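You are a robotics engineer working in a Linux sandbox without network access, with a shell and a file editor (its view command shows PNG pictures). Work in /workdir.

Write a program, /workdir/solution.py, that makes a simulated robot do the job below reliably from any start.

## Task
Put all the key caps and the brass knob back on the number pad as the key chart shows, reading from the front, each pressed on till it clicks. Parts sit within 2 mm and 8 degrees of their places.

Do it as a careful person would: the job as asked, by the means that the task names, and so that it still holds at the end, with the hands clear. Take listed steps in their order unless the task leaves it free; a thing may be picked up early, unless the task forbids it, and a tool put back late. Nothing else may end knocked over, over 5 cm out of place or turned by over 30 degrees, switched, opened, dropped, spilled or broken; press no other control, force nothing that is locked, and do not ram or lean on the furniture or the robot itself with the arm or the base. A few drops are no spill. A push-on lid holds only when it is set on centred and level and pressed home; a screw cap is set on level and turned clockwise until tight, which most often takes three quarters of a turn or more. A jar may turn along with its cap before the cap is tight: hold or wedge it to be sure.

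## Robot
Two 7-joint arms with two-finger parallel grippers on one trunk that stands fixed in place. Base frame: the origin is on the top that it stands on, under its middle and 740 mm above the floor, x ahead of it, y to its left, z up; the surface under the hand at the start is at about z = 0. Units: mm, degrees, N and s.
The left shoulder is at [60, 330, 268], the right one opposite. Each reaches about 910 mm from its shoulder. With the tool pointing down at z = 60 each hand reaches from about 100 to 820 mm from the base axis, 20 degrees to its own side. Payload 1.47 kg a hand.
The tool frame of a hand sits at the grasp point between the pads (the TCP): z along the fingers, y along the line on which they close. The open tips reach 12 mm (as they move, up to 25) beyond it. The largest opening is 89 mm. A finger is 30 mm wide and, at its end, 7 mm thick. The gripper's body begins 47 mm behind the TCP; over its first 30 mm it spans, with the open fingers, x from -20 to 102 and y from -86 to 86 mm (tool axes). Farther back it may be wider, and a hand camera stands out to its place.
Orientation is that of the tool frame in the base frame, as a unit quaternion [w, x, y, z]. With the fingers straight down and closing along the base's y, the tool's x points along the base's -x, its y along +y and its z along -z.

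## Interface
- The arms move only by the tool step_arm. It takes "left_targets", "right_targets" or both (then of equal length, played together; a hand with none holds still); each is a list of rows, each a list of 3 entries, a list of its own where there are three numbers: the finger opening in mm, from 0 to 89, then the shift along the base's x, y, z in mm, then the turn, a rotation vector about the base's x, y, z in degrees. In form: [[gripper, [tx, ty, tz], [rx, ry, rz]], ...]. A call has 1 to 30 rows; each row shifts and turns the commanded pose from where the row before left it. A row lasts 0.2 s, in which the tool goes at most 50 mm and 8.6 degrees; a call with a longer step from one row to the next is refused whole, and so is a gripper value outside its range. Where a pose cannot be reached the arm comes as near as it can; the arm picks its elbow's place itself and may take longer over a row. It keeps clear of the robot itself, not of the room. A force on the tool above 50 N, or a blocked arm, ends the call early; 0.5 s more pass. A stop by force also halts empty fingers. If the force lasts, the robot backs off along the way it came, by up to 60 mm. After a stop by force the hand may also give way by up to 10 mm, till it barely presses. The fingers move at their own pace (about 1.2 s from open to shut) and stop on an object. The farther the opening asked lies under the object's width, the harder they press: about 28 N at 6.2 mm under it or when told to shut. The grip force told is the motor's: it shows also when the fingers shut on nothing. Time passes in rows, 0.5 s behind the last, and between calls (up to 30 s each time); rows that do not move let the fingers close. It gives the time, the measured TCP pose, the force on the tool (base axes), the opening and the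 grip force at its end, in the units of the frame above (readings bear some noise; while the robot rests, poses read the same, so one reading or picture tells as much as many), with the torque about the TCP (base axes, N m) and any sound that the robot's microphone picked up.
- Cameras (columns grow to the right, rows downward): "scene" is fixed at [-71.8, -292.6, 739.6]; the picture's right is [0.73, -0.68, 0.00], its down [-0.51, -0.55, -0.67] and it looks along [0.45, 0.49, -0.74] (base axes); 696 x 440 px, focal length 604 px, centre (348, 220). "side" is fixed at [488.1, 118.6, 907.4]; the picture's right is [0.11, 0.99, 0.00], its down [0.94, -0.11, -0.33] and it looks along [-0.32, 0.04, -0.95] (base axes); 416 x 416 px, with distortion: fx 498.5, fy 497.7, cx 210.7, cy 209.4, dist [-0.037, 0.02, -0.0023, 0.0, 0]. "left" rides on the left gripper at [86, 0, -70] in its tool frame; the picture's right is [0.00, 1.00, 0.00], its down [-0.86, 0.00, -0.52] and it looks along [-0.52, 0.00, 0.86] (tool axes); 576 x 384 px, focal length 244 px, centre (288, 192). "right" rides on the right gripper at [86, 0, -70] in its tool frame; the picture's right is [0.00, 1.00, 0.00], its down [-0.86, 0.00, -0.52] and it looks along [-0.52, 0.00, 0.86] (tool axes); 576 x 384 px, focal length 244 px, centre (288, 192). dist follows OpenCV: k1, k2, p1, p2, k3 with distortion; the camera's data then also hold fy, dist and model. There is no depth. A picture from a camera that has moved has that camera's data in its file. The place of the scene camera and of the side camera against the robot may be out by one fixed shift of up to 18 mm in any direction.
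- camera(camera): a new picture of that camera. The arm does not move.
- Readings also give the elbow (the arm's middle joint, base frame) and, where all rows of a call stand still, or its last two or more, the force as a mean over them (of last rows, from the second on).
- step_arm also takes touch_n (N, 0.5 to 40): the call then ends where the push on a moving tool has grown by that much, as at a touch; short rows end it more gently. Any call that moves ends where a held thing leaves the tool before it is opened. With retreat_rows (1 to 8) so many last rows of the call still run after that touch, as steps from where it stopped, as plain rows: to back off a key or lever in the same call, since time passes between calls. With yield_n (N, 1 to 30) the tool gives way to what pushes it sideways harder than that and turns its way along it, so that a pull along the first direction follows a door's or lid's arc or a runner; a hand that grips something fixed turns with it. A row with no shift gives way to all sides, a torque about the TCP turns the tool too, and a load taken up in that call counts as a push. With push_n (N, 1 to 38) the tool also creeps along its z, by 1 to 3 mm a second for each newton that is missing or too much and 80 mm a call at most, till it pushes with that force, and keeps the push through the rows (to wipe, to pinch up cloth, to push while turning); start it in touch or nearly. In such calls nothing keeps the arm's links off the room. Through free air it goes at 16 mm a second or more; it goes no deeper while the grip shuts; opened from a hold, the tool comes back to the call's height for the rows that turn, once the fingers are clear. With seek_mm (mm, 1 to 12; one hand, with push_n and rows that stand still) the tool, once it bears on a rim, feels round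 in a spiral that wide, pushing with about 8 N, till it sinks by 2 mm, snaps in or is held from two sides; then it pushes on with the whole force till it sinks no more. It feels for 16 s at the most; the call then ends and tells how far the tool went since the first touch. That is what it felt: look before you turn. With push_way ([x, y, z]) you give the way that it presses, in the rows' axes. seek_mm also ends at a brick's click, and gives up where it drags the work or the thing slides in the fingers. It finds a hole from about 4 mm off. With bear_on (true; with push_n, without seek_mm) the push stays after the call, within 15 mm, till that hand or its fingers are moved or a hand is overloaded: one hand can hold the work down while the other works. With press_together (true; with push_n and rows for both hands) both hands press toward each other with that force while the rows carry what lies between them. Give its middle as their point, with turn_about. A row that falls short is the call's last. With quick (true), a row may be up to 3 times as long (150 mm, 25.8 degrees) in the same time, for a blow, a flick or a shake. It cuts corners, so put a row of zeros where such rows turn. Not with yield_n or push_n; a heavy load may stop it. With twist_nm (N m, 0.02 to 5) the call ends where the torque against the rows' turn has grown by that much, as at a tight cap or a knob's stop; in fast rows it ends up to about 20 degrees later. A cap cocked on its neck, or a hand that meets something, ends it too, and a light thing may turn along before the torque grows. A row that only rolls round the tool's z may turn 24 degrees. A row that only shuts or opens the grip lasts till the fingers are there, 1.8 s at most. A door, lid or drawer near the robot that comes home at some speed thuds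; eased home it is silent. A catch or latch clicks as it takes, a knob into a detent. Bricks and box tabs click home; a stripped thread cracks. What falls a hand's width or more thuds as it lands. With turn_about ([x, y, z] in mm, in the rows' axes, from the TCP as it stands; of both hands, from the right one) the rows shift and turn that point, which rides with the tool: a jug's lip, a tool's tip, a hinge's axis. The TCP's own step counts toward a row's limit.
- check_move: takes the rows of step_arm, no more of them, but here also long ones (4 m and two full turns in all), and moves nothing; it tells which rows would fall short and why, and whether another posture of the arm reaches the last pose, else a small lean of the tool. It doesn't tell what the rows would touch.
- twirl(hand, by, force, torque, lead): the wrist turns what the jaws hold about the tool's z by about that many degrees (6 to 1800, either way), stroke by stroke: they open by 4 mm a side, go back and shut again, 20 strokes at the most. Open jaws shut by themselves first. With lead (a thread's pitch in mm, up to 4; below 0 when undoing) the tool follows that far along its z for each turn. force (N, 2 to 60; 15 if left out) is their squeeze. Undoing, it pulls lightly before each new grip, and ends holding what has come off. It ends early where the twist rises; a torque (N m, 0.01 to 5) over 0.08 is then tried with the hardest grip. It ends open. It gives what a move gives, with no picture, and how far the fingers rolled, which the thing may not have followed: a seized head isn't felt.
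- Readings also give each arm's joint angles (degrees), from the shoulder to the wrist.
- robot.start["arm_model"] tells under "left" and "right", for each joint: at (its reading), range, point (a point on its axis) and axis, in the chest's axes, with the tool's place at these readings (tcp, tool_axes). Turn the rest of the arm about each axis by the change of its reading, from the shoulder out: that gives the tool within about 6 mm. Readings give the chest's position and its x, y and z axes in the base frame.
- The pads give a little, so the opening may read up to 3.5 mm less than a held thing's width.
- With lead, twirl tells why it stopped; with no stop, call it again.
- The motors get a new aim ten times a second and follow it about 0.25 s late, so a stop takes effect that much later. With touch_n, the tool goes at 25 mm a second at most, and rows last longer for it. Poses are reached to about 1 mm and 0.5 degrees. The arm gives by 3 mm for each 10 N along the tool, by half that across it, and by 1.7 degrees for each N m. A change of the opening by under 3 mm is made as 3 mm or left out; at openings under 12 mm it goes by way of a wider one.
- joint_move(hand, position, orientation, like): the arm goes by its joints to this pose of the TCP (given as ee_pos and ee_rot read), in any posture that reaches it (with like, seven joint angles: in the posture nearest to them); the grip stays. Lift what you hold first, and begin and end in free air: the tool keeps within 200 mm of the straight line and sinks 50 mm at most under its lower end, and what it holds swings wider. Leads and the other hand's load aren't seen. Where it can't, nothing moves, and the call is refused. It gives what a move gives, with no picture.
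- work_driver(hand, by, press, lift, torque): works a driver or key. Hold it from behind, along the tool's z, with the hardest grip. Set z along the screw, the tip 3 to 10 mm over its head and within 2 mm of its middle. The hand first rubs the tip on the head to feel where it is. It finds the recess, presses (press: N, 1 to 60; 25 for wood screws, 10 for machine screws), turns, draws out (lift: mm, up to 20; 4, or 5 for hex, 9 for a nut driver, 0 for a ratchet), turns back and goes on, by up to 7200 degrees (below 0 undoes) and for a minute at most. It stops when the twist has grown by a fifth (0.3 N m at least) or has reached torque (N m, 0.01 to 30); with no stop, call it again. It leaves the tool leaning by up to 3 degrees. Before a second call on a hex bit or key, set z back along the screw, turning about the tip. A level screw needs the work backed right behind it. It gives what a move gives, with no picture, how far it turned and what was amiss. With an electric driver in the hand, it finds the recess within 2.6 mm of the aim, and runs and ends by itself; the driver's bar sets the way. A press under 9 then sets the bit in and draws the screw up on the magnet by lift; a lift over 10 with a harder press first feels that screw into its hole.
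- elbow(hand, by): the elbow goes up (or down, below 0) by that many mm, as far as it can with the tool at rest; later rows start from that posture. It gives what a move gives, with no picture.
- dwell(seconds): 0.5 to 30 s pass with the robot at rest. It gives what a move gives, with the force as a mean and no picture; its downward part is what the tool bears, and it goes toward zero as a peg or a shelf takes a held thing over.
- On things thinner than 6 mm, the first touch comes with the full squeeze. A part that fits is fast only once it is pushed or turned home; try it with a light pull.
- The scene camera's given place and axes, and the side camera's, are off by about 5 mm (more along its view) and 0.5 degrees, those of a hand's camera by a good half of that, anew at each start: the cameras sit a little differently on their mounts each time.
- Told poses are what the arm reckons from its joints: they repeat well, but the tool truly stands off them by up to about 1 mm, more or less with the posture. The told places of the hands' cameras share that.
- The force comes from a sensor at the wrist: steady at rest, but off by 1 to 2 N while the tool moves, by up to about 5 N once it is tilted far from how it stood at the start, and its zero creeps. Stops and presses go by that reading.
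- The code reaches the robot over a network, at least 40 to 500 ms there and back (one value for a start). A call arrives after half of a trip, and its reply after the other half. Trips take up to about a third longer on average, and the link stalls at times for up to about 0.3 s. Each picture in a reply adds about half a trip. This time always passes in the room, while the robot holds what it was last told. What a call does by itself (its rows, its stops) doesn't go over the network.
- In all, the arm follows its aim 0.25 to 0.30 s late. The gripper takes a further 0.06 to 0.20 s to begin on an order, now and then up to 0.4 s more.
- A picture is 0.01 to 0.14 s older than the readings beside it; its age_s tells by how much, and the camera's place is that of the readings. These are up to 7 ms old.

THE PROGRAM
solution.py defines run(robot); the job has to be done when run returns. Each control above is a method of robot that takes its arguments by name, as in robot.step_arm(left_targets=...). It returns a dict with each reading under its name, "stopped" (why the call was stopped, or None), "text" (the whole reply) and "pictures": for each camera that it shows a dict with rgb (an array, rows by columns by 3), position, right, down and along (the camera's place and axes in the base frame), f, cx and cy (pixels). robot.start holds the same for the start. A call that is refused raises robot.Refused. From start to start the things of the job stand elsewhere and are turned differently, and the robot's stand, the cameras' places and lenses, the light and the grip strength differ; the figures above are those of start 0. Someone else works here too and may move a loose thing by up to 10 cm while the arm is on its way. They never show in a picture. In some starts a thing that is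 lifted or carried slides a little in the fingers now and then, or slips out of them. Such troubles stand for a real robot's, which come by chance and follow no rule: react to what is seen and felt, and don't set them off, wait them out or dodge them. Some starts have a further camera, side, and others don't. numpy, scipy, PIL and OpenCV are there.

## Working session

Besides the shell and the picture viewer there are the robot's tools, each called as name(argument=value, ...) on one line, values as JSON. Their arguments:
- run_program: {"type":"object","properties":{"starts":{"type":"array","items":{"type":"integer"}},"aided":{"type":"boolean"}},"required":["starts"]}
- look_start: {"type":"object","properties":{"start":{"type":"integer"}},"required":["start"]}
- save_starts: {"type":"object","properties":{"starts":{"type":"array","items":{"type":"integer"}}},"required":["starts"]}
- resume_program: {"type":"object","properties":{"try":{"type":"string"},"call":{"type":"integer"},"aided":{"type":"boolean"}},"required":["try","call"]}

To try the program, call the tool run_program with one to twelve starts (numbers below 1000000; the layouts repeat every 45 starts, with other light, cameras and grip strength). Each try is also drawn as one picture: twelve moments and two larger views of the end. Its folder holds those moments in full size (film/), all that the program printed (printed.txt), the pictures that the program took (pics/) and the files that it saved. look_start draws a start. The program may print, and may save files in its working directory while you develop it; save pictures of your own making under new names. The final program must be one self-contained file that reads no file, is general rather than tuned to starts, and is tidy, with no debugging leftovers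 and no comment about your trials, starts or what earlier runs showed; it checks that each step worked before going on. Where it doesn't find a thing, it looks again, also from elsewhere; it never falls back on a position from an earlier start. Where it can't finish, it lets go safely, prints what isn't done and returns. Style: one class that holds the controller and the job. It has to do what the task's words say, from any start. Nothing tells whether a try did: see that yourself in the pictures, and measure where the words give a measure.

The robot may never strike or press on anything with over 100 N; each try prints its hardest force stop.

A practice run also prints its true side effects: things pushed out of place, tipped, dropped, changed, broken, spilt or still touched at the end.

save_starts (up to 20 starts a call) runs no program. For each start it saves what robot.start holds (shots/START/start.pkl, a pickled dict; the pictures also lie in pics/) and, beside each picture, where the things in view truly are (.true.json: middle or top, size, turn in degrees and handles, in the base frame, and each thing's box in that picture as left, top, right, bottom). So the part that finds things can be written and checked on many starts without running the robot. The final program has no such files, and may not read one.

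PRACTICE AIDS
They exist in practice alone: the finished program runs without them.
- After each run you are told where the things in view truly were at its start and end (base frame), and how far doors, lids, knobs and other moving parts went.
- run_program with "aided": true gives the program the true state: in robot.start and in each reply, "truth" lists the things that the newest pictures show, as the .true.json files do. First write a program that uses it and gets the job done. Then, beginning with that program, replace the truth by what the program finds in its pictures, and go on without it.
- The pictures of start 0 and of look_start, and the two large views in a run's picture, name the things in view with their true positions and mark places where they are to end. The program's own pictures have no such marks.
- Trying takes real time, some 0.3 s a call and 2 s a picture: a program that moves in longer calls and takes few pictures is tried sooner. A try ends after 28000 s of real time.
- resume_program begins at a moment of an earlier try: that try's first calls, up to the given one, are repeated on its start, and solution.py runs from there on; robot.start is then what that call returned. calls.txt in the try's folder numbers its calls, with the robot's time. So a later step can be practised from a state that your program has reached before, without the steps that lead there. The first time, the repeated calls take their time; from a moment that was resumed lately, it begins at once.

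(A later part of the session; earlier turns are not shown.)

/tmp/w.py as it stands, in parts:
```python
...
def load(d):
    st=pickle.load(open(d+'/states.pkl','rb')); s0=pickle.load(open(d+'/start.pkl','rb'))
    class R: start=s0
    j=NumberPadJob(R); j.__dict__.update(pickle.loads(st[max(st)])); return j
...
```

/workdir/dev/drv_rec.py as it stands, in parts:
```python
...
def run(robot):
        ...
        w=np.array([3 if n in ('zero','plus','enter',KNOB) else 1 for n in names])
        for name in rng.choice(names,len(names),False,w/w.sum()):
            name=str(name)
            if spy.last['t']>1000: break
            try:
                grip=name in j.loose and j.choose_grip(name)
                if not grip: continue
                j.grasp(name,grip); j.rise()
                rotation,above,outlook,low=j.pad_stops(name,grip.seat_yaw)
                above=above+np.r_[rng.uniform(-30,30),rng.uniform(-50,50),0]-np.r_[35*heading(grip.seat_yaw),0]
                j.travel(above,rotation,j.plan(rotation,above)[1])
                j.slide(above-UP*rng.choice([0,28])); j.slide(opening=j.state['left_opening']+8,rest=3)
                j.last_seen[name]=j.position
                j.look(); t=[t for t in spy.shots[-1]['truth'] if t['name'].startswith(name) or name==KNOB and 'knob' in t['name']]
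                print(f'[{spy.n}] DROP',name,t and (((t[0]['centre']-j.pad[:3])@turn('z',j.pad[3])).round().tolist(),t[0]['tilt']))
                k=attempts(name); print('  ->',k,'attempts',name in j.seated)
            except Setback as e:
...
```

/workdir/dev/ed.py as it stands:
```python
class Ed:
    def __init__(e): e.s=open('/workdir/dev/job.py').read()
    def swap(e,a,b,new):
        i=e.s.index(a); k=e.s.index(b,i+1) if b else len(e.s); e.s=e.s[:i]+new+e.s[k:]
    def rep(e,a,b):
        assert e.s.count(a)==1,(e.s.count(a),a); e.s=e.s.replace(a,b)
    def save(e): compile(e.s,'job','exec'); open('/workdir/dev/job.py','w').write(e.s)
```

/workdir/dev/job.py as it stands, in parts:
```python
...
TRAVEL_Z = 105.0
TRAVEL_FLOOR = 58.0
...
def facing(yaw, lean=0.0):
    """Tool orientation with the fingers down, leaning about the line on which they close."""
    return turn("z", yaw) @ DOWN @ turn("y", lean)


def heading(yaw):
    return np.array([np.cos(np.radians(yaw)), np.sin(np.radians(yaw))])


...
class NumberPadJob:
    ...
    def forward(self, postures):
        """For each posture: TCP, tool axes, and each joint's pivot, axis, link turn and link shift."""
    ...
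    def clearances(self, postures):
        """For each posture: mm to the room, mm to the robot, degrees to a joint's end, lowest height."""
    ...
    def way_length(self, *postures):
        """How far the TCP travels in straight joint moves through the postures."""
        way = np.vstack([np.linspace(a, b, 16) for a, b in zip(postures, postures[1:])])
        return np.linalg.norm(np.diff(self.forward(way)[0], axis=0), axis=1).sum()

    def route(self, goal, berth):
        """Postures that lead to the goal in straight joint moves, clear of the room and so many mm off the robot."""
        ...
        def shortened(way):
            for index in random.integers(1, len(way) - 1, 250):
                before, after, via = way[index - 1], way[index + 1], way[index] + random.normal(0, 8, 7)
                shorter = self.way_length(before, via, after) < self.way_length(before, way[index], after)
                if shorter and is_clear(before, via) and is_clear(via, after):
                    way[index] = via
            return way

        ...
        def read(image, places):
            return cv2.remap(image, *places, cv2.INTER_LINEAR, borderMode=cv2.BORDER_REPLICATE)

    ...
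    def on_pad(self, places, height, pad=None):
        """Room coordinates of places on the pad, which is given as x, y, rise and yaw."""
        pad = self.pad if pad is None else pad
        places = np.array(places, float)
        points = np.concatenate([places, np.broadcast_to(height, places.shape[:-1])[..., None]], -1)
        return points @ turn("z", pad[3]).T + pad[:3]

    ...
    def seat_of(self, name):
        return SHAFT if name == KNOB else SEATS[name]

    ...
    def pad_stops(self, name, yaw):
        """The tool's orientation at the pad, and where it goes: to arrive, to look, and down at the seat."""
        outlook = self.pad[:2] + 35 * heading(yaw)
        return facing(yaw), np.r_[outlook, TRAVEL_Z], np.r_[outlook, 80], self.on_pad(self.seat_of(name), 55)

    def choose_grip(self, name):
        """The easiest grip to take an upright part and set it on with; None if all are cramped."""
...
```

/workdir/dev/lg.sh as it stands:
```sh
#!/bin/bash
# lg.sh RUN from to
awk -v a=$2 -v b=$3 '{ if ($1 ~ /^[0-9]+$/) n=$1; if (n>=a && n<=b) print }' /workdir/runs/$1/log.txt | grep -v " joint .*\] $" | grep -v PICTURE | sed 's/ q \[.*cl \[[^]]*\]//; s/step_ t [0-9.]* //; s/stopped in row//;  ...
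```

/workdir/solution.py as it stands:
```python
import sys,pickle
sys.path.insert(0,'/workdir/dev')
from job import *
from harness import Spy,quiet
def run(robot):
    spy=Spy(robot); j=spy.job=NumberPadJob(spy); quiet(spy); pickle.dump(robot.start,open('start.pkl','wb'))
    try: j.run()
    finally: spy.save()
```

```bash
cd /workdir/dev && cat > /tmp/e.py <<'E'
import sys; sys.path.insert(0,'/workdir/dev')
from ed import Ed
e=Ed()
e.swap('''        """The tool's orientation at the pad,''','''    def choose_grip(''','''        """The tool's orientation at the pad, and where it goes: to arrive, to look, down at the seat, and to leave."""
        outlook, seat = self.pad[:2] + 35 * heading(yaw), self.on_pad(self.seat_of(name), 0)[:2]
        return facing(yaw), np.r_[outlook, TRAVEL_Z], np.r_[outlook, 80], np.r_[seat, 55], np.r_[seat, TRAVEL_Z]

''')
e.rep("rotation, above, outlook, _ = self.pad_stops(name, yaw)","rotation, above, outlook, *_ = self.pad_stops(name, yaw)")
e.swap('''    def route(self, goal, berth):''','''        def shortened(way):''','''    def route(self, goal, berth, slope):
        """Postures that lead to the goal in straight joint moves, clear of the room and so many mm off the robot.

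        From an end that is more cramped than that, the way has to open up by slope for each degree moved.
        """
        start, random = self.joints, self.random
        ends = np.array([start, goal])
        at_ends = np.transpose(self.clearances(ends)) - [3, 3, 3, 1]

        def is_clear(a, b):
            way = np.linspace(a, b, 3 + int(np.abs(a - b).max() / 4))
            moved = np.abs(way[:, None] - ends)[..., :6].max(2, keepdims=True)
            least = np.minimum([20, berth, 8, TRAVEL_FLOOR], (at_ends + slope * moved).min(1))
            tilt = self.forward(way)[1][:, 2, 2].max()
            return tilt < -0.3 and (np.transpose(self.clearances(way)) > least).all()

''')
e.rep("for berth in (22, 36, 12) if posture is not None else ():","for berth, slope in [(22, 0.2), (36, 0.4), (12, 0)] if posture is not None else []:")
e.rep("self.route(posture, berth)","self.route(posture, berth, slope)")
e.save()
E
python /tmp/e.py && python lint.py; sed -i 's/rotation,above,outlook,low=j.pad_stops/rotation,above,*_=j.pad_stops/' drv_rec.py
cat > t_route.py <<'E'
from falls import *
import job,re; job.print=lambda *a:0
res={}
for d in ['032_start129','032_start130','032_start112','032_start118']:
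    d='/workdir/runs/'+d
    st=pickle.load(open(d+'/states.pkl','rb')); s0=pickle.load(open(d+'/start.pkl','rb'))
    class R: start=s0
    j=NumberPadJob(R); j.__dict__.update(pickle.loads(st[max(st)])); j.state=dict(s0)
    rows=[(m[0],np.array([float(x)+.5*np.sign(float(x)) for x in m[1].split()])) for m in re.findall(r'\d+ (joint|step_) .* q \[(.*?)\]',open(d+'/log.txt').read())][2:]
    a=None
    for (k0,q0),(k1,q1) in zip(rows,rows[1:]):
        if k0=='step_' and k1=='joint': a=q0
        if k0=='joint' and k1=='step_' and a is not None:
            j.state['left_joint angles']=a
            for b in [(22,0),(22,.2),(36,.4)]:
                t=time.time(); r=j.route(q0,*b); res.setdefault(b,[]).append((time.time()-t,len(r),j.way_length(a,*r) if r else np.nan))
for b,v in res.items(): v=np.array(v); print(b,len(v),'t',v[:,0].mean().round(2),v[:,0].max().round(1),'fail',(v[:,1]==0).sum(),'direct',(v[:,1]==1).sum(),'len',np.nanmean(v[:,2]).round())
E
time python t_route.py
```

```text
undefined attrs set() unused {'run'}
undefined set() unused {'run', 'PITCH'}
lines 1525 long [969, 1074, 1222]
(22, 0) 181 t 0.08 0.8 fail 0 direct 136 len 221.0
(22, 0.2) 181 t 0.09 1.2 fail 0 direct 136 len 228.0
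(36, 0.4) 181 t 0.09 0.8 fail 0 direct 132 len 227.0
real	0m47.012s
user	0m44.661s
sys	0m0.431s
```

```bash
cd /workdir && cp dev/drv_rec.py solution.py && python dev/lint.py
```

```text
undefined attrs set() unused {'run'}
undefined set() unused {'PITCH', 'run'}
lines 1525 long [969, 1074, 1222]
```

run_program(starts=[90,93,95,97,98,99,100,104,106,110], aided=true)

```text
start 90: the program ran to its end; ended at 1075 s after 560 calls; force stops 0; side effects: none; picture: runs/033_start90/film.png
truly, at the start (base frame, mm): brass knob middle [242.0, -60.0, 12.0], turned 85.0 degrees; lock key cap middle [316.0, 332.0, 10.0], turned -98.0 degrees; divide key cap middle [312.0, -20.0, 10.0], turned -101.0 degrees; times key cap middle [384.0, 289.0, 10.0], turned -88.0 degrees; minus key cap middle [378.0, -26.0, 10.0], turned -90.0 degrees; seven key cap middle [291.0, -65.0, 10.0], turned 145.0 degrees; eight key cap middle [374.0, -72.0, 10.0], turned -5.0 degrees; nine key cap middle [382.0, 335.0, 10.0], turned 2.0 degrees; plus key cap middle [250.0, 330.0, 10.0], turned -88.0 degrees; four key cap middle [252.0, 284.0, 10.0], turned -82.0 degrees; five key cap middle [246.0, -15.0, 10.0], turned -85.0 degrees; six key cap middle [318.0, 286.0, 10.0], turned -76.0 degrees; one key cap middle [316.0, 25.0, 10.0], turned -87.0 degrees; two key cap middle [386.0, 243.0, 10.0], turned -96.0 degrees; three key cap middle [382.0, 20.0, 10.0], turned -107.0 degrees; enter key cap middle [250.0, 31.0, 10.0], turned -95.0 degrees
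truly, at the end (base frame, mm): brass knob middle [375.0, 93.0, 30.0], turned 2.0 degrees; lock key cap middle [316.0, 332.0, 10.0], turned -98.0 degrees; divide key cap middle [310.0, -18.0, 10.0], turned -104.0 degrees; times key cap middle [384.0, 289.0, 10.0], turned -88.0 degrees; minus key cap middle [378.0, -26.0, 10.0], turned -90.0 degrees; seven key cap middle [291.0, -65.0, 10.0], turned 145.0 degrees; eight key cap middle [374.0, -72.0, 10.0], turned -5.0 degrees; nine key cap middle [382.0, 335.0, 10.0], turned 2.0 degrees; plus key cap middle [320.0, 98.0, 31.0], turned -95.0 degrees; four key cap middle [252.0, 284.0, 10.0], turned -82.0 degrees; five key cap middle [246.0, -15.0, 10.0], turned -85.0 degrees; six key cap middle [318.0, 286.0, 10.0], turned -76.0 degrees; one key cap middle [315.0, 25.0, 10.0], turned -91.0 degrees; two key cap middle [295.0, 138.0, 31.0], turned -95.0 degrees; three key cap middle [293.0, 119.0, 31.0], turned -97.0 degrees; enter key cap middle [250.0, 31.0, 10.0], turned -95.0 degrees
found 18
[63] DROP knob ([-27.0, 19.0, 35.0], 24)
  -> 2 attempts True
[157] DROP plus ([40.0, -109.0, 9.0], 180)
  -> 4 attempts True
[303] DROP two ([-5.0, 21.0, 30.0], 46)
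  -> 2 attempts True
[386] DROP zero []
  -> 2 attempts True
[472] DROP three []
  -> 3 attempts True
min room 3 calls 560 t 1075.3

start 93: the program ran to its end; ended at 1011 s after 538 calls; force stops 0; side effects: none; picture: runs/033_start93/film.png
truly, at the start (base frame, mm): brass knob middle [271.0, -29.0, 12.0], turned 90.0 degrees; lock key cap middle [299.0, 375.0, 10.0], turned 46.0 degrees; divide key cap middle [334.0, 26.0, 10.0], turned -8.0 degrees; times key cap middle [384.0, 335.0, 10.0], turned -77.0 degrees; minus key cap middle [403.0, 17.0, 10.0], turned -85.0 degrees; seven key cap middle [337.0, -29.0, 10.0], turned -180.0 degrees; eight key cap middle [403.0, -29.0, 10.0], turned 0.0 degrees; nine key cap middle [378.0, 389.0, 10.0], turned 100.0 degrees; plus key cap middle [245.0, 350.0, 10.0], turned -77.0 degrees; four key cap middle [255.0, 305.0, 10.0], turned -71.0 degrees; five key cap middle [271.0, 17.0, 10.0], turned -80.0 degrees; six key cap middle [320.0, 320.0, 10.0], turned -65.0 degrees; one key cap middle [324.0, 63.0, 10.0], turned -140.0 degrees; two key cap middle [395.0, 290.0, 10.0], turned -85.0 degrees; three key cap middle [403.0, 63.0, 10.0], turned -102.0 degrees; enter key cap middle [271.0, 63.0, 10.0], turned -90.0 degrees
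truly, at the end (base frame, mm): brass knob middle [271.0, -29.0, 12.0], turned 90.0 degrees; lock key cap middle [299.0, 375.0, 10.0], turned 46.0 degrees; divide key cap middle [334.0, 26.0, 10.0], turned -8.0 degrees; times key cap middle [384.0, 335.0, 10.0], turned -77.0 degrees; minus key cap middle [403.0, 17.0, 10.0], turned -85.0 degrees; seven key cap middle [337.0, -29.0, 10.0], turned -180.0 degrees; eight key cap middle [344.0, 173.0, 31.0], turned -90.0 degrees; nine key cap middle [344.0, 154.0, 31.0], turned -89.0 degrees; plus key cap middle [245.0, 350.0, 10.0], turned -77.0 degrees; four key cap middle [255.0, 305.0, 10.0], turned -71.0 degrees; five key cap middle [325.0, 173.0, 31.0], turned -90.0 degrees; six key cap middle [325.0, 154.0, 32.0], turned -90.0 degrees; one key cap middle [324.0, 63.0, 10.0], turned -140.0 degrees; two key cap middle [395.0, 290.0, 10.0], turned -85.0 degrees; three key cap middle [306.0, 154.0, 31.0], turned -92.0 degrees; enter key cap middle [271.0, 63.0, 10.0], turned -90.0 degrees
found 18
[70] DROP six ([-15.0, 72.0, 9.0], 93)
  -> 2 attempts True
[171] DROP three ([47.0, 107.0, 10.0], 0)
  -> 1 attempts True
[233] DROP five ([57.0, -100.0, 10.0], 180)
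  -> 3 attempts True
[351] DROP eight ([62.0, -4.0, 25.0], 180)
  -> 3 attempts True
[473] DROP nine ([-5.0, -10.0, 44.0], 0)
  -> 2 attempts True
min room 32 calls 538 t 1011.0

start 95: the program ran to its end; ended at 1028 s after 496 calls; force stops 0; side effects: none; picture: runs/033_start95/film.png
truly, at the start (base frame, mm): brass knob middle [264.0, -14.0, 12.0], turned 94.0 degrees; lock key cap middle [244.0, 384.0, 10.0], turned -83.0 degrees; divide key cap middle [327.0, 37.0, 10.0], turned -92.0 degrees; times key cap middle [321.0, 360.0, 10.0], turned -73.0 degrees; minus key cap middle [393.0, 42.0, 10.0], turned -81.0 degrees; seven key cap middle [330.0, -9.0, 10.0], turned -176.0 degrees; eight key cap middle [396.0, -4.0, 10.0], turned 4.0 degrees; nine key cap middle [308.0, 404.0, 10.0], turned 17.0 degrees; plus key cap middle [181.0, 365.0, 10.0], turned -73.0 degrees; four key cap middle [195.0, 321.0, 10.0], turned -67.0 degrees; five key cap middle [269.0, 39.0, 10.0], turned 131.0 degrees; six key cap middle [258.0, 340.0, 10.0], turned -61.0 degrees; one key cap middle [323.0, 83.0, 10.0], turned -78.0 degrees; two key cap middle [319.0, 297.0, 10.0], turned -155.0 degrees; three key cap middle [389.0, 88.0, 10.0], turned -98.0 degrees; enter key cap middle [247.0, 82.0, 10.0], turned 59.0 degrees
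truly, at the end (base frame, mm): brass knob middle [371.0, 159.0, 30.0], turned -135.0 degrees; lock key cap middle [244.0, 384.0, 10.0], turned -83.0 degrees; divide key cap middle [327.0, 37.0, 10.0], turned -92.0 degrees; times key cap middle [321.0, 360.0, 10.0], turned -73.0 degrees; minus key cap middle [393.0, 42.0, 10.0], turned -81.0 degrees; seven key cap middle [321.0, 213.0, 31.0], turned -86.0 degrees; eight key cap middle [396.0, -4.0, 10.0], turned 4.0 degrees; nine key cap middle [308.0, 404.0, 10.0], turned 17.0 degrees; plus key cap middle [181.0, 365.0, 10.0], turned -73.0 degrees; four key cap middle [195.0, 321.0, 10.0], turned -67.0 degrees; five key cap middle [269.0, 39.0, 10.0], turned 131.0 degrees; six key cap middle [258.0, 340.0, 10.0], turned -61.0 degrees; one key cap middle [323.0, 83.0, 10.0], turned -78.0 degrees; two key cap middle [317.0, 309.0, 10.0], turned -176.0 degrees; three key cap middle [389.0, 88.0, 10.0], turned -98.0 degrees; enter key cap middle [278.0, 152.0, 31.0], turned -86.0 degrees
found 18
[68] DROP enter ([-10.0, -65.0, 8.0], 11)
  -> 2 attempts True
[159] DROP knob ([-20.0, 19.0, 34.0], 96)
  -> 2 attempts True
[247] DROP seven ([63.0, 125.0, 10.0], 180)
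  -> 3 attempts True
[391] DROP zero []
  -> 3 attempts True
min room 29 calls 496 t 1027.8

start 97: the program ran to its end; ended at 1325 s after 645 calls; force stops 0; side effects: none; picture: runs/033_start97/film.png
truly, at the start (base frame, mm): brass knob middle [237.0, 13.0, 12.0], turned 92.0 degrees; lock key cap middle [288.0, 414.0, 10.0], turned -107.0 degrees; divide key cap middle [301.0, 61.0, 10.0], turned -94.0 degrees; times key cap middle [348.0, 360.0, 10.0], turned -97.0 degrees; minus key cap middle [367.0, 64.0, 10.0], turned -83.0 degrees; seven key cap middle [303.0, 16.0, 10.0], turned -178.0 degrees; eight key cap middle [359.0, 30.0, 10.0], turned 82.0 degrees; nine key cap middle [354.0, 406.0, 10.0], turned -7.0 degrees; plus key cap middle [223.0, 422.0, 10.0], turned -97.0 degrees; four key cap middle [217.0, 376.0, 10.0], turned -91.0 degrees; five key cap middle [235.0, 59.0, 10.0], turned -78.0 degrees; six key cap middle [283.0, 368.0, 10.0], turned -85.0 degrees; one key cap middle [299.0, 107.0, 10.0], turned -80.0 degrees; two key cap middle [342.0, 314.0, 10.0], turned -105.0 degrees; three key cap middle [365.0, 110.0, 10.0], turned -100.0 degrees; enter key cap middle [233.0, 105.0, 10.0], turned -88.0 degrees
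truly, at the end (base frame, mm): brass knob middle [237.0, 13.0, 12.0], turned 92.0 degrees; lock key cap middle [288.0, 414.0, 10.0], turned -107.0 degrees; divide key cap middle [301.0, 61.0, 10.0], turned -94.0 degrees; times key cap middle [322.0, 200.0, 31.0], turned -88.0 degrees; minus key cap middle [367.0, 64.0, 10.0], turned -83.0 degrees; seven key cap middle [303.0, 16.0, 10.0], turned -178.0 degrees; eight key cap middle [302.0, 218.0, 31.0], turned -87.0 degrees; nine key cap middle [354.0, 406.0, 10.0], turned -7.0 degrees; plus key cap middle [223.0, 422.0, 10.0], turned -97.0 degrees; four key cap middle [217.0, 376.0, 10.0], turned -91.0 degrees; five key cap middle [260.0, 77.0, 10.0], turned -76.0 degrees; six key cap middle [284.0, 198.0, 31.0], turned -88.0 degrees; one key cap middle [299.0, 107.0, 10.0], turned -79.0 degrees; two key cap middle [342.0, 314.0, 10.0], turned -105.0 degrees; three key cap middle [365.0, 110.0, 10.0], turned -100.0 degrees; enter key cap middle [316.0, 348.0, 13.0], turned 92.0 degrees
found 18
five nothing was felt below the fingers
[93] DROP times ([-11.0, 1.0, 33.0], 82)
  -> 2 attempts True
[247] DROP six ([-1.0, 65.0, 8.0], 13)
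  -> 2 attempts True
[332] DROP eight ([-17.0, -93.0, 10.0], 0)
  -> 1 attempts True
[396] DROP enter ([-40.0, 103.0, 10.0], 180)
  -> 7 attempts False
min room 21 calls 645 t 1324.5

start 98: the program ran to its end; ended at 1040 s after 517 calls; force stops 0; side effects: none; picture: runs/033_start98/film.png
truly, at the start (base frame, mm): brass knob middle [234.0, 191.0, 12.0], turned 96.0 degrees; lock key cap middle [214.0, 609.0, 10.0], turned -72.0 degrees; divide key cap middle [295.0, 243.0, 10.0], turned -90.0 degrees; times key cap middle [294.0, 600.0, 10.0], turned -62.0 degrees; minus key cap middle [360.0, 250.0, 10.0], turned -79.0 degrees; seven key cap middle [300.0, 198.0, 10.0], turned -174.0 degrees; eight key cap middle [351.0, 208.0, 10.0], turned -29.0 degrees; nine key cap middle [272.0, 641.0, 10.0], turned 28.0 degrees; plus key cap middle [156.0, 578.0, 10.0], turned -62.0 degrees; four key cap middle [178.0, 537.0, 10.0], turned -56.0 degrees; five key cap middle [242.0, 224.0, 10.0], turned -167.0 degrees; six key cap middle [236.0, 569.0, 10.0], turned -50.0 degrees; one key cap middle [290.0, 289.0, 10.0], turned -76.0 degrees; two key cap middle [309.0, 534.0, 10.0], turned -167.0 degrees; three key cap middle [356.0, 296.0, 10.0], turned -96.0 degrees; enter key cap middle [224.0, 282.0, 10.0], turned -84.0 degrees
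truly, at the end (base frame, mm): brass knob middle [335.0, 367.0, 30.0], turned -135.0 degrees; lock key cap middle [214.0, 609.0, 10.0], turned -72.0 degrees; divide key cap middle [295.0, 243.0, 10.0], turned -90.0 degrees; times key cap middle [294.0, 600.0, 10.0], turned -62.0 degrees; minus key cap middle [360.0, 250.0, 10.0], turned -79.0 degrees; seven key cap middle [300.0, 198.0, 10.0], turned -174.0 degrees; eight key cap middle [351.0, 208.0, 10.0], turned -29.0 degrees; nine key cap middle [287.0, 381.0, 31.0], turned -83.0 degrees; plus key cap middle [280.0, 361.0, 31.0], turned -84.0 degrees; four key cap middle [177.0, 538.0, 10.0], turned -55.0 degrees; five key cap middle [242.0, 224.0, 10.0], turned -167.0 degrees; six key cap middle [236.0, 569.0, 10.0], turned -50.0 degrees; one key cap middle [289.0, 286.0, 10.0], turned -81.0 degrees; two key cap middle [309.0, 534.0, 10.0], turned -167.0 degrees; three key cap middle [356.0, 296.0, 10.0], turned -96.0 degrees; enter key cap middle [224.0, 282.0, 10.0], turned -84.0 degrees
found 18
[71] DROP plus ([17.0, -74.0, 10.0], 2)
  -> 2 attempts True
[180] DROP knob ([-31.0, -18.0, 34.0], 77)
[237] knob: nothing was felt below the fingers
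  -> 3 attempts True
[314] DROP nine ([-47.0, 152.0, 13.0], 93)
  -> 5 attempts True
min room 7 calls 517 t 1040.3

start 99: the program ran to its end; ended at 1033 s after 543 calls; force stops 0; side effects: none; picture: runs/033_start99/film.png
truly, at the start (base frame, mm): brass knob middle [243.0, 298.0, 12.0], turned 96.0 degrees; lock key cap middle [170.0, 694.0, 10.0], turned -79.0 degrees; divide key cap middle [304.0, 350.0, 10.0], turned -90.0 degrees; times key cap middle [248.0, 675.0, 10.0], turned -69.0 degrees; minus key cap middle [370.0, 357.0, 10.0], turned -79.0 degrees; seven key cap middle [308.0, 304.0, 10.0], turned -174.0 degrees; eight key cap middle [374.0, 311.0, 10.0], turned 6.0 degrees; nine key cap middle [216.0, 702.0, 10.0], turned 128.0 degrees; plus key cap middle [98.0, 654.0, 10.0], turned 99.0 degrees; four key cap middle [125.0, 627.0, 10.0], turned -63.0 degrees; five key cap middle [238.0, 344.0, 10.0], turned -74.0 degrees; six key cap middle [187.0, 651.0, 10.0], turned -57.0 degrees; one key cap middle [299.0, 396.0, 10.0], turned -76.0 degrees; two key cap middle [248.0, 637.0, 10.0], turned -120.0 degrees; three key cap middle [345.0, 414.0, 10.0], turned 107.0 degrees; enter key cap middle [224.0, 392.0, 10.0], turned -28.0 degrees
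truly, at the end (base frame, mm): brass knob middle [353.0, 474.0, 30.0], turned -34.0 degrees; lock key cap middle [170.0, 694.0, 10.0], turned -79.0 degrees; divide key cap middle [304.0, 350.0, 10.0], turned -90.0 degrees; times key cap middle [248.0, 675.0, 10.0], turned -69.0 degrees; minus key cap middle [370.0, 357.0, 10.0], turned -79.0 degrees; seven key cap middle [308.0, 304.0, 10.0], turned -174.0 degrees; eight key cap middle [374.0, 311.0, 10.0], turned 6.0 degrees; nine key cap middle [216.0, 702.0, 10.0], turned 128.0 degrees; plus key cap middle [298.0, 469.0, 31.0], turned -84.0 degrees; four key cap middle [125.0, 627.0, 10.0], turned -63.0 degrees; five key cap middle [238.0, 344.0, 10.0], turned -74.0 degrees; six key cap middle [287.0, 488.0, 31.0], turned -86.0 degrees; one key cap middle [299.0, 396.0, 10.0], turned -76.0 degrees; two key cap middle [248.0, 637.0, 10.0], turned -120.0 degrees; three key cap middle [345.0, 414.0, 10.0], turned 107.0 degrees; enter key cap middle [260.0, 467.0, 31.0], turned -86.0 degrees
found 18
[66] DROP six ([59.0, -10.0, 28.0], 93)
  -> 2 attempts True
[162] DROP knob ([-117.0, 71.0, 8.0], 180)
  -> 3 attempts True
[296] DROP enter ([-49.0, 91.0, 9.0], 9)
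  -> 2 attempts True
[389] DROP zero []
  -> 2 attempts True
[474] DROP plus ([-26.0, 72.0, 8.0], 11)
  -> 2 attempts True
min room 28 calls 543 t 1032.7

start 100: the program ran to its end; ended at 1063 s after 600 calls; force stops 0; side effects: none; picture: runs/033_start100/film.png
truly, at the start (base frame, mm): brass knob middle [271.0, -19.0, 12.0], turned 86.0 degrees; lock key cap middle [298.0, 393.0, 10.0], turned -107.0 degrees; divide key cap middle [340.0, 23.0, 10.0], turned -100.0 degrees; times key cap middle [358.0, 339.0, 10.0], turned -97.0 degrees; minus key cap middle [406.0, 19.0, 10.0], turned -89.0 degrees; seven key cap middle [330.0, -35.0, 10.0], turned 69.0 degrees; eight key cap middle [417.0, -33.0, 10.0], turned -132.0 degrees; nine key cap middle [364.0, 385.0, 10.0], turned -7.0 degrees; plus key cap middle [250.0, 399.0, 10.0], turned 151.0 degrees; four key cap middle [227.0, 356.0, 10.0], turned -91.0 degrees; five key cap middle [287.0, 25.0, 10.0], turned -83.0 degrees; six key cap middle [292.0, 347.0, 10.0], turned -85.0 degrees; one key cap middle [343.0, 69.0, 10.0], turned -86.0 degrees; two key cap middle [352.0, 293.0, 10.0], turned -105.0 degrees; three key cap middle [409.0, 65.0, 10.0], turned -106.0 degrees; enter key cap middle [277.0, 73.0, 10.0], turned -94.0 degrees
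truly, at the end (base frame, mm): brass knob middle [401.0, 138.0, 30.0], turned -87.0 degrees; lock key cap middle [298.0, 393.0, 10.0], turned -107.0 degrees; divide key cap middle [340.0, 23.0, 10.0], turned -100.0 degrees; times key cap middle [375.0, 159.0, 31.0], turned -93.0 degrees; minus key cap middle [406.0, 19.0, 10.0], turned -89.0 degrees; seven key cap middle [330.0, -35.0, 10.0], turned 69.0 degrees; eight key cap middle [417.0, -33.0, 10.0], turned -132.0 degrees; nine key cap middle [364.0, 385.0, 10.0], turned -7.0 degrees; plus key cap middle [250.0, 399.0, 10.0], turned 151.0 degrees; four key cap middle [339.0, 199.0, 31.0], turned -94.0 degrees; five key cap middle [287.0, 25.0, 10.0], turned -83.0 degrees; six key cap middle [292.0, 347.0, 10.0], turned -85.0 degrees; one key cap middle [343.0, 67.0, 10.0], turned -83.0 degrees; two key cap middle [319.0, 181.0, 31.0], turned -93.0 degrees; three key cap middle [409.0, 65.0, 10.0], turned -106.0 degrees; enter key cap middle [307.0, 144.0, 31.0], turned -93.0 degrees
found 18
[66] DROP times ([-26.0, 19.0, 33.0], 14)
  -> 2 attempts True
[160] DROP knob ([-13.0, -75.0, 11.0], 22)
[226] knob: nothing was felt below the fingers
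  -> 3 attempts True
[292] DROP enter ([33.0, -69.0, 10.0], 2)
  -> 1 attempts True
[353] DROP two ([29.0, 91.0, 8.0], 12)
  -> 2 attempts True
[450] DROP zero []
  -> 2 attempts True
[536] DROP four ([22.0, 10.0, 33.0], 29)
  -> 2 attempts True
min room 17 calls 600 t 1063.0

start 104: the program ran to its end; ended at 1468 s after 811 calls; force stops 0; side effects: none; picture: runs/033_start104/film.png
truly, at the start (base frame, mm): brass knob middle [198.0, 258.0, 12.0], turned 99.0 degrees; lock key cap middle [149.0, 652.0, 10.0], turned -103.0 degrees; divide key cap middle [256.0, 314.0, 10.0], turned -87.0 degrees; times key cap middle [210.0, 622.0, 10.0], turned -81.0 degrees; minus key cap middle [321.0, 324.0, 10.0], turned -76.0 degrees; seven key cap middle [263.0, 268.0, 10.0], turned -171.0 degrees; eight key cap middle [328.0, 278.0, 10.0], turned 9.0 degrees; nine key cap middle [203.0, 667.0, 10.0], turned 9.0 degrees; plus key cap middle [73.0, 647.0, 10.0], turned -81.0 degrees; four key cap middle [80.0, 602.0, 10.0], turned -75.0 degrees; five key cap middle [191.0, 304.0, 10.0], turned -71.0 degrees; six key cap middle [152.0, 604.0, 10.0], turned 117.0 degrees; one key cap middle [249.0, 359.0, 10.0], turned -73.0 degrees; two key cap middle [237.0, 575.0, 10.0], turned -97.0 degrees; three key cap middle [314.0, 369.0, 10.0], turned -93.0 degrees; enter key cap middle [184.0, 349.0, 10.0], turned -81.0 degrees
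truly, at the end (base frame, mm): brass knob middle [198.0, 258.0, 12.0], turned 99.0 degrees; lock key cap middle [149.0, 652.0, 10.0], turned -103.0 degrees; divide key cap middle [256.0, 314.0, 10.0], turned -87.0 degrees; times key cap middle [210.0, 622.0, 10.0], turned -81.0 degrees; minus key cap middle [321.0, 324.0, 10.0], turned -76.0 degrees; seven key cap middle [197.0, 577.0, 10.0], turned -84.0 degrees; eight key cap middle [328.0, 278.0, 10.0], turned 9.0 degrees; nine key cap middle [203.0, 667.0, 10.0], turned 9.0 degrees; plus key cap middle [223.0, 473.0, 31.0], turned -83.0 degrees; four key cap middle [80.0, 602.0, 10.0], turned -75.0 degrees; five key cap middle [191.0, 304.0, 10.0], turned -71.0 degrees; six key cap middle [152.0, 604.0, 10.0], turned 117.0 degrees; one key cap middle [249.0, 359.0, 10.0], turned -73.0 degrees; two key cap middle [237.0, 575.0, 10.0], turned -97.0 degrees; three key cap middle [314.0, 369.0, 10.0], turned -93.0 degrees; enter key cap middle [184.0, 349.0, 10.0], turned -81.0 degrees
found 17
[95] DROP zero []
[117] zero: stopped (left hand): the held thing left the tool; the commanded pose is now the measured one
[198] zero: a pose was out of reach
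[211] zero: something stands in the way
  -> 5 attempts True
[308] DROP plus ([-8.0, 17.0, 31.0], 46)
  -> 0 attempts False
[338] DROP seven ([-54.0, -27.0, 25.0], 180)
[475] seven: it did not go onto its stem
[555] seven: it did not go onto its stem
[637] seven: it did not go onto its stem
[722] seven: it did not go onto its stem
[801] seven: it did not go onto its stem
  -> 7 attempts False
min room 19 calls 811 t 1467.8

start 106: the program ran to its end; ended at 1400 s after 731 calls; force stops 0; side effects: none; picture: runs/033_start106/film.png
truly, at the start (base frame, mm): brass knob middle [255.0, 214.0, 12.0], turned 97.0 degrees; lock key cap middle [255.0, 630.0, 10.0], turned -80.0 degrees; divide key cap middle [315.0, 267.0, 10.0], turned -89.0 degrees; times key cap middle [333.0, 610.0, 10.0], turned -70.0 degrees; minus key cap middle [381.0, 275.0, 10.0], turned -78.0 degrees; seven key cap middle [321.0, 222.0, 10.0], turned -173.0 degrees; eight key cap middle [386.0, 229.0, 10.0], turned 7.0 degrees; nine key cap middle [317.0, 653.0, 10.0], turned 20.0 degrees; plus key cap middle [194.0, 607.0, 10.0], turned -70.0 degrees; four key cap middle [209.0, 564.0, 10.0], turned -64.0 degrees; five key cap middle [250.0, 259.0, 10.0], turned -73.0 degrees; six key cap middle [271.0, 587.0, 10.0], turned -58.0 degrees; one key cap middle [310.0, 313.0, 10.0], turned -75.0 degrees; two key cap middle [349.0, 567.0, 10.0], turned -78.0 degrees; three key cap middle [368.0, 334.0, 10.0], turned 50.0 degrees; enter key cap middle [229.0, 310.0, 10.0], turned 117.0 degrees
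truly, at the end (base frame, mm): brass knob middle [350.0, 386.0, 30.0], turned -161.0 degrees; lock key cap middle [255.0, 630.0, 10.0], turned -80.0 degrees; divide key cap middle [320.0, 422.0, 31.0], turned -85.0 degrees; times key cap middle [321.0, 403.0, 31.0], turned -85.0 degrees; minus key cap middle [381.0, 275.0, 10.0], turned -78.0 degrees; seven key cap middle [321.0, 222.0, 10.0], turned -173.0 degrees; eight key cap middle [386.0, 229.0, 10.0], turned 7.0 degrees; nine key cap middle [303.0, 402.0, 31.0], turned -86.0 degrees; plus key cap middle [194.0, 607.0, 10.0], turned -70.0 degrees; four key cap middle [209.0, 564.0, 10.0], turned -64.0 degrees; five key cap middle [250.0, 259.0, 10.0], turned -73.0 degrees; six key cap middle [271.0, 587.0, 10.0], turned -58.0 degrees; one key cap middle [310.0, 313.0, 10.0], turned -75.0 degrees; two key cap middle [349.0, 567.0, 10.0], turned -78.0 degrees; three key cap middle [265.0, 399.0, 31.0], turned -86.0 degrees; enter key cap middle [228.0, 310.0, 10.0], turned 117.0 degrees
found 18
[60] DROP three ([-12.0, -45.0, 25.0], 0)
  -> 2 attempts True
[141] DROP dot []
  -> 2 attempts True
[225] DROP knob ([-3.0, -46.0, 27.0], 0)
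  -> 2 attempts True
[316] DROP nine ([-22.0, -66.0, 8.0], 12)
  -> 2 attempts True
[414] DROP times ([11.0, 20.0, 32.0], 120)
  -> 3 attempts True
[531] DROP divide ([48.0, 140.0, 13.0], 93)
[565] divide: the fingers shut on nothing
[658] divide: stopped in row 3 (left hand): the held thing left the tool; the commanded pose is now the measured one
  -> 6 attempts True
min room 16 calls 730 t 1399.7

start 110: the program ran to its end; ended at 1050 s after 566 calls; force stops 0; side effects: none; picture: runs/033_start110/film.png
truly, at the start (base frame, mm): brass knob middle [255.0, -43.0, 12.0], turned 86.0 degrees; lock key cap middle [301.0, 358.0, 10.0], turned -110.0 degrees; divide key cap middle [324.0, -2.0, 10.0], turned -100.0 degrees; times key cap middle [375.0, 311.0, 10.0], turned -170.0 degrees; minus key cap middle [396.0, -18.0, 10.0], turned -40.0 degrees; seven key cap middle [321.0, -47.0, 10.0], turned 176.0 degrees; eight key cap middle [387.0, -52.0, 10.0], turned -4.0 degrees; nine key cap middle [366.0, 346.0, 10.0], turned -10.0 degrees; plus key cap middle [236.0, 369.0, 10.0], turned -100.0 degrees; four key cap middle [239.0, 331.0, 10.0], turned -170.0 degrees; five key cap middle [258.0, 3.0, 10.0], turned -84.0 degrees; six key cap middle [311.0, 307.0, 10.0], turned 40.0 degrees; one key cap middle [327.0, 44.0, 10.0], turned -86.0 degrees; two key cap middle [350.0, 256.0, 10.0], turned -108.0 degrees; three key cap middle [393.0, 40.0, 10.0], turned -106.0 degrees; enter key cap middle [261.0, 49.0, 10.0], turned -94.0 degrees
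truly, at the end (base frame, mm): brass knob middle [255.0, -43.0, 12.0], turned 86.0 degrees; lock key cap middle [361.0, 172.0, 31.0], turned -93.0 degrees; divide key cap middle [360.0, 153.0, 31.0], turned -93.0 degrees; times key cap middle [375.0, 311.0, 10.0], turned -170.0 degrees; minus key cap middle [396.0, -18.0, 10.0], turned -40.0 degrees; seven key cap middle [321.0, -47.0, 10.0], turned 176.0 degrees; eight key cap middle [387.0, -52.0, 10.0], turned -4.0 degrees; nine key cap middle [366.0, 346.0, 10.0], turned -10.0 degrees; plus key cap middle [236.0, 369.0, 10.0], turned -100.0 degrees; four key cap middle [239.0, 331.0, 10.0], turned -170.0 degrees; five key cap middle [258.0, 3.0, 10.0], turned -84.0 degrees; six key cap middle [321.0, 136.0, 31.0], turned -93.0 degrees; one key cap middle [325.0, 34.0, 10.0], turned -111.0 degrees; two key cap middle [352.0, 258.0, 10.0], turned -110.0 degrees; three key cap middle [302.0, 137.0, 31.0], turned -93.0 degrees; enter key cap middle [291.0, 119.0, 31.0], turned -93.0 degrees
found 18
[96] DROP six ([35.0, -82.0, 10.0], 0)
  -> 1 attempts True
[156] DROP three ([20.0, 71.0, 9.0], 93)
  -> 2 attempts True
[259] DROP lock ([-50.0, 92.0, 9.0], 153)
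  -> 3 attempts True
[379] DROP enter ([10.0, -29.0, 31.0], 0)
  -> 2 attempts True
[463] DROP divide ([-6.0, 78.0, 6.0], 180)
  -> 3 attempts True
min room 25 calls 566 t 1049.8
```

```bash
cd /workdir && grep -E "enter (sought|hold|grip)|enter:|touched" runs/033_start97/log.txt | cut -c1-150; echo; grep -E "(nine) (sought|hold|grip)" runs/033_start98/log.txt | cut -c1-150; echo; grep -E "(zero|plus|seven) (sought|hold|grip)|zero:|plus:|touched" runs/033_start104/log.txt | cut -c1-150 | head -24; cat dev/show.py; grep PICTURE runs/033_start104/log.txt | awk '$1>300 && $1<480' | tr '\n' ';'
```

```text
   enter grip (90, 0) 0.12
   enter sought [262. 257.] 0.64 ([239.8, 308.5, 9.7], [0.02, 0.01, -1.0]) False
   enter hold [-208.  -20.  244.  306.   34.   44.   37.   45.] 4.37
   enter sought [316. 351.] 0.56 ([316.1, 349.3, 12.3], [-0.05, 1.0, -0.03]) False
   enter hold [-87.   0. 316. 349.  36.  44.  37.  45.] 2.28
   enter sought [316. 352.] 0.66 ([315.4, 370.3, 9.9], [-0.01, 0.05, -1.0]) False
   enter hold [ 94. -20. 316. 362.  34.  44.  37.  45.] 4.38
   enter sought [316. 351.] 0.61 ([316.7, 347.9, 12.4], [-0.03, 1.0, -0.04]) False
   enter hold [-88.   0. 317. 348.  36.  44.  37.  45.] 2.32
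   enter sought [316. 352.] 0.65 ([315.2, 370.3, 10.0], [0.01, 0.02, -1.0]) False
   enter hold [-267.  -20.  316.  362.   34.   44.   37.   45.] 4.08
   enter sought [316. 351.] 0.61 ([316.6, 348.0, 12.3], [-0.05, 1.0, -0.05]) False
   enter hold [-87.   0. 317. 348.  36.  44.  37.  45.] 2.38
   enter sought [316. 351.] 0.67 ([315.5, 370.1, 9.7], [-0.0, 0.04, -1.0]) False
   enter hold [-267.  -20.  316.  362.   34.   44.   37.   45.] 4.28

   nine grip (90, 0) 3.56
   nine sought [266. 362.] -0.19 False False
   nine sought [279. 245.] 0.08 ([301.2, 197.2, 15.5], [0.82, 0.16, -0.55]) False
   nine sought [375. 317.] -0.1 False False
   nine sought [207. 473.] 0.37 ([202.6, 535.5, 12.3], [-0.99, 0.14, -0.06]) False
   nine hold [ -8. -10. 214. 534.  41.  25.  18.  45.] 2.79
   nine sought [322. 277.] 0.36 ([306.2, 274.7, 12.4], [-1.0, -0.03, -0.07]) False
   nine hold [  2. -10. 310. 275.  41.  26.  18.  45.] 1.82
   nine sought [322. 277.] 0.57 ([325.8, 250.4, 9.7], [0.01, 0.02, -1.0]) False
   nine hold [-263.  -20.  327.  242.   34.   25.   18.   45.] 3.73
   nine sought [322. 276.] 0.41 ([322.6, 281.1, 12.1], [0.1, -0.99, -0.07]) False
   nine hold [-264.  -10.  323.  277.   36.   25.   18.   45.] 1.27
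   nine sought [322. 276.] 0.52 ([321.6, 285.1, 9.2], [-0.02, -0.02, 1.0]) True
   nine grip (180, 0) 0.12

   zero grip (180, 0) 0.19
   zero sought [216. 467.] 0.48 ([223.5, 468.0, 31.0], [0.68, 0.08, 0.73]) False
   zero hold [-174.    0.  223.  468.   55.   44.   37.   45.] 1.08
zero: stopped (left hand): the held thing left the tool; the commanded pose is now the measured one
   zero sought [260. 447.] -0.1 False False
   zero sought [272. 325.] 0.06 ([386.8, 402.0, 13.2], [0.82, 0.12, 0.57]) False
   zero sought [236. 577.] 0.12 ([349.6, 676.8, 8.3], [0.82, 0.1, 0.56]) False
   zero sought [164. 373.] -inf False False
   zero sought [368. 397.] 0.02 ([378.6, 516.9, 10.4], [0.92, 0.13, -0.37]) False
   zero sought [116. 601.] -0.35 False False
   zero sought [176. 253.] -inf False True
   zero grip (90, 0) 2.1
zero: a pose was out of reach
   zero sought [141. 231.] -inf False True
   zero grip (270, 0) 2.3
zero: something stands in the way
   zero sought [142. 231.] -inf False True
   zero grip None 4.0
   zero hold [ 91. -10. 141. 226.  30.  25.  18. -10.] 1.56
   zero sought [196. 577.] 0.55 ([196.7, 576.5, 9.0], [0.0, 0.01, 1.0]) True
   zero grip (180, 0) 0.21
   plus grip (90, 0) 0.95
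   plus sought [218. 468.] 0.39 ([225.8, 472.7, 30.5], [-0.08, 0.74, 0.67]) False
   plus hold None inf
import sys,pickle,cv2,numpy as np
run=sys.argv[1]; S=pickle.load(open(f'/workdir/runs/{run}/shots.pkl','rb'))
ks=[int(k) for k in sys.argv[2].split(',')]
x0,y0,x1,y1=[int(k) for k in sys.argv[3].split(',')] if len(sys.argv)>3 else (0,0,576,384)
z=float(sys.argv[4]) if len(sys.argv)>4 else 1; cols=int(sys.argv[5]) if len(sys.argv)>5 else 3
T=[cv2.resize(S[k]['pic']['rgb'][y0:y1,x0:x1],None,fx=z,fy=z,interpolation=cv2.INTER_CUBIC) for k in ks]
for t,k in zip(T,ks): cv2.putText(t,f"{k} {S[k]['tag']}",(3,12),0,0.45,(255,255,0))
cols=min(cols,len(T))
while len(T)%cols: T.append(T[0]*0)
cv2.imwrite('/tmp/a.png',np.vstack([np.hstack(T[i:i+cols]) for i in range(0,len(T),cols)])[...,::-1])
308 PICTURE 69 run plus;312 PICTURE 70 examine plus;314 PICTURE 71 examine plus;316 PICTURE 72 examine plus;318 PICTURE 73 examine plus;322 PICTURE 74 grasp seven;338 PICTURE 75 run seven;341 PICTURE 76 examine seven;343 PICTURE 77 examine seven;345 PICTURE 78 examine seven;347 PICTURE 79 examine seven;350 PICTURE 80 examine seven;352 PICTURE 81 examine seven;355 PICTURE 82 examine seven;358 PICTURE 83 examine seven;380 PICTURE 84 examine seven;382 PICTURE 85 examine seven;384 PICTURE 86 examine seven;386 PICTURE 87 examine seven;405 PICTURE 88 examine seven;407 PICTURE 89 examine seven;409 PICTURE 90 examine seven;411 PICTURE 91 examine seven;416 PICTURE 92 grasp seven;423 PICTURE 93 set_on seven;430 PICTURE 94 set_on seven;434 PICTURE 95 lower_onto_stem seven;439 PICTURE 96 lower_onto_stem seven;444 PICTURE 97 lower_onto_stem seven;449 PICTURE 98 lower_onto_stem seven;454 PICTURE 99 lower_onto_stem seven;459 PICTURE 100 lower_onto_stem seven;464 PICTURE 101 lower_onto_stem seven;469 PICTURE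 102 lower_onto_stem seven;474 PICTURE 103 lower_onto_stem seven;
```

```bash
cd /workdir && python dev/show.py 033_start104 70,71,72,73,76,77,94,95 188,70,388,260 1.5 4; bash dev/lg.sh 033_start104 190 213 | cut -c1-140;  grep -E "^(19[5-8]|21[01]) " runs/033_start104/log.txt | cut -c1-420
```

```text
190 joint t 442.0 [197.4, 227.6, 97.4] F [-0.2, -0.2, -0.4] op 0.0 23.1 ['head pan, tilt: [45.9, 47.0]']
191 joint t 444.4 [177.5, 244.7, 104.9] F [0.1, -0.3, 0.1] op 0.0 22.6 ['head pan, tilt: [45.9, 47.0]']
   zero sought [176. 253.] -inf False True
   zero grip (90, 0) 2.1
193 joint t 452.4 [207.7, 181.4, 113.6] F [0.3, -0.2, -0.2] op 0.0 22.4 ['head pan, tilt: [45.9, 47.0]']
194 joint t 454.2 [141.4, 231.0, 101.8] F [0.1, -0.5, 0.2] op 0.0 22.7 ['head pan, tilt: [45.9, 47.0]']
195 [141.6, 230.7, 81.8] F [0.1, -0.2, 0.1] op 0.0 23.1 ['head pan, tilt: [45.9, 47.0]']
197 [140.2, 230.8, 39.6] F [0.0, -0.4, 0.3] op 0.0 22.6 ['head pan, tilt: [45.9, 47.0]']
198 [140.7, 230.5, 37.9] F [0.1, -0.3, 0.2] op 0.0 22.7 ['head pan, tilt: [45.9, 47.0]']
zero: a pose was out of reach
199 [140.6, 230.8, 104.9] F [0.2, -0.3, -0.3] op 0.0 22.9 ['head pan, tilt: [45.9, 47.0]']
200 joint t 466.4 [245.8, 207.6, 91.8] F [0.1, -0.3, -0.5] op 0.0 22.6 ['head pan, tilt: [45.9, 47.0]']
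201 joint t 469.2 [138.4, 222.8, 104.6] F [0.1, -0.5, -0.1] op 0.0 22.4 ['head pan, tilt: [45.9, 47.0]']
   zero sought [141. 231.] -inf False True
   zero grip (270, 0) 2.3
203 joint t 475.1 [166.7, 200.6, 117.5] F [0.0, -0.1, 0.1] op 0.0 22.3 ['head pan, tilt: [45.9, 47.0]']
204 joint t 476.4 [141.8, 231.7, 101.9] F [0.2, -0.3, 0.1] op 0.0 22.8 ['head pan, tilt: [45.9, 47.0]']
205 [141.8, 231.6, 82.2] F [0.1, 0.1, 0.1] op 0.0 22.5 ['head pan, tilt: [45.9, 47.0]']
207 [141.8, 231.3, 40.0] F [0.1, -0.3, 0.2] op 0.0 22.7 ['head pan, tilt: [45.9, 47.0]']
208 [142.1, 231.0, 36.1] F [0.4, -0.2, 0.5] op 0.0 22.6 ['head pan, tilt: [45.9, 47.0]', ' 8 : touch']
209 [142.0, 230.7, 40.3] F [0.0, -0.4, -0.3] op 0.0 22.4 ['head pan, tilt: [45.9, 47.0]']
210 [142.0, 231.0, 40.7] F [0.0, -0.1, 0.1] op 44.0 0.1 ['head pan, tilt: [45.9, 47.0]']
211 [141.9, 230.9, 29.6] F [-0.1, -0.1, 0.6] op 44.0 0.0 ['head pan, tilt: [45.9, 47.0]', ' 12 : touch']
zero: something stands in the way
212 [142.0, 231.0, 104.9] F [0.0, -0.2, -0.1] op 44.0 0.1 ['head pan, tilt: [45.9, 47.0]']
213 joint t 493.4 [175.0, 189.9, 119.5] F [0.0, -0.2, -0.1] op 44.0 0.0 ['head pan, tilt: [45.9, 47.0]']
195 step_ t 455.2 [141.6, 230.7, 81.8] F [0.1, -0.2, 0.1] op 0.0 23.1 q [ 96 -28 -31 167 157 -39  87]  cl [253   4  13  56] ['head pan, tilt: [45.9, 47.0]']
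196 PICTURE 56 grasp zero
197 step_ t 458.4 [140.2, 230.8, 39.6] F [0.0, -0.4, 0.3] op 0.0 22.6 q [ 98 -16 -36 168 158 -26  85]  cl [233   3  12  14] ['head pan, tilt: [45.9, 47.0]']
198 step_ t 462.8 [140.7, 230.5, 37.9] F [0.1, -0.3, 0.2] op 0.0 22.7 q [ 99 -15 -36 168 158 -25  85]  cl [232   4  12  12] ['head pan, tilt: [45.9, 47.0]']
210 step_ t 485.6 [142.0, 231.0, 40.7] F [0.0, -0.1, 0.1] op 44.0 0.1 q [ 96 -16 -34 168 158 -26 -96]  cl [193   5  12  15] ['head pan, tilt: [45.9, 47.0]']
211 step_ t 489.1 [141.9, 230.9, 29.6] F [-0.1, -0.1, 0.6] op 44.0 0.0 q [ 98 -12 -36 168 159 -23 -97]  cl [187   4  12   3] ['head pan, tilt: [45.9, 47.0]', 'stopped in row 12 (left hand): touch']
```

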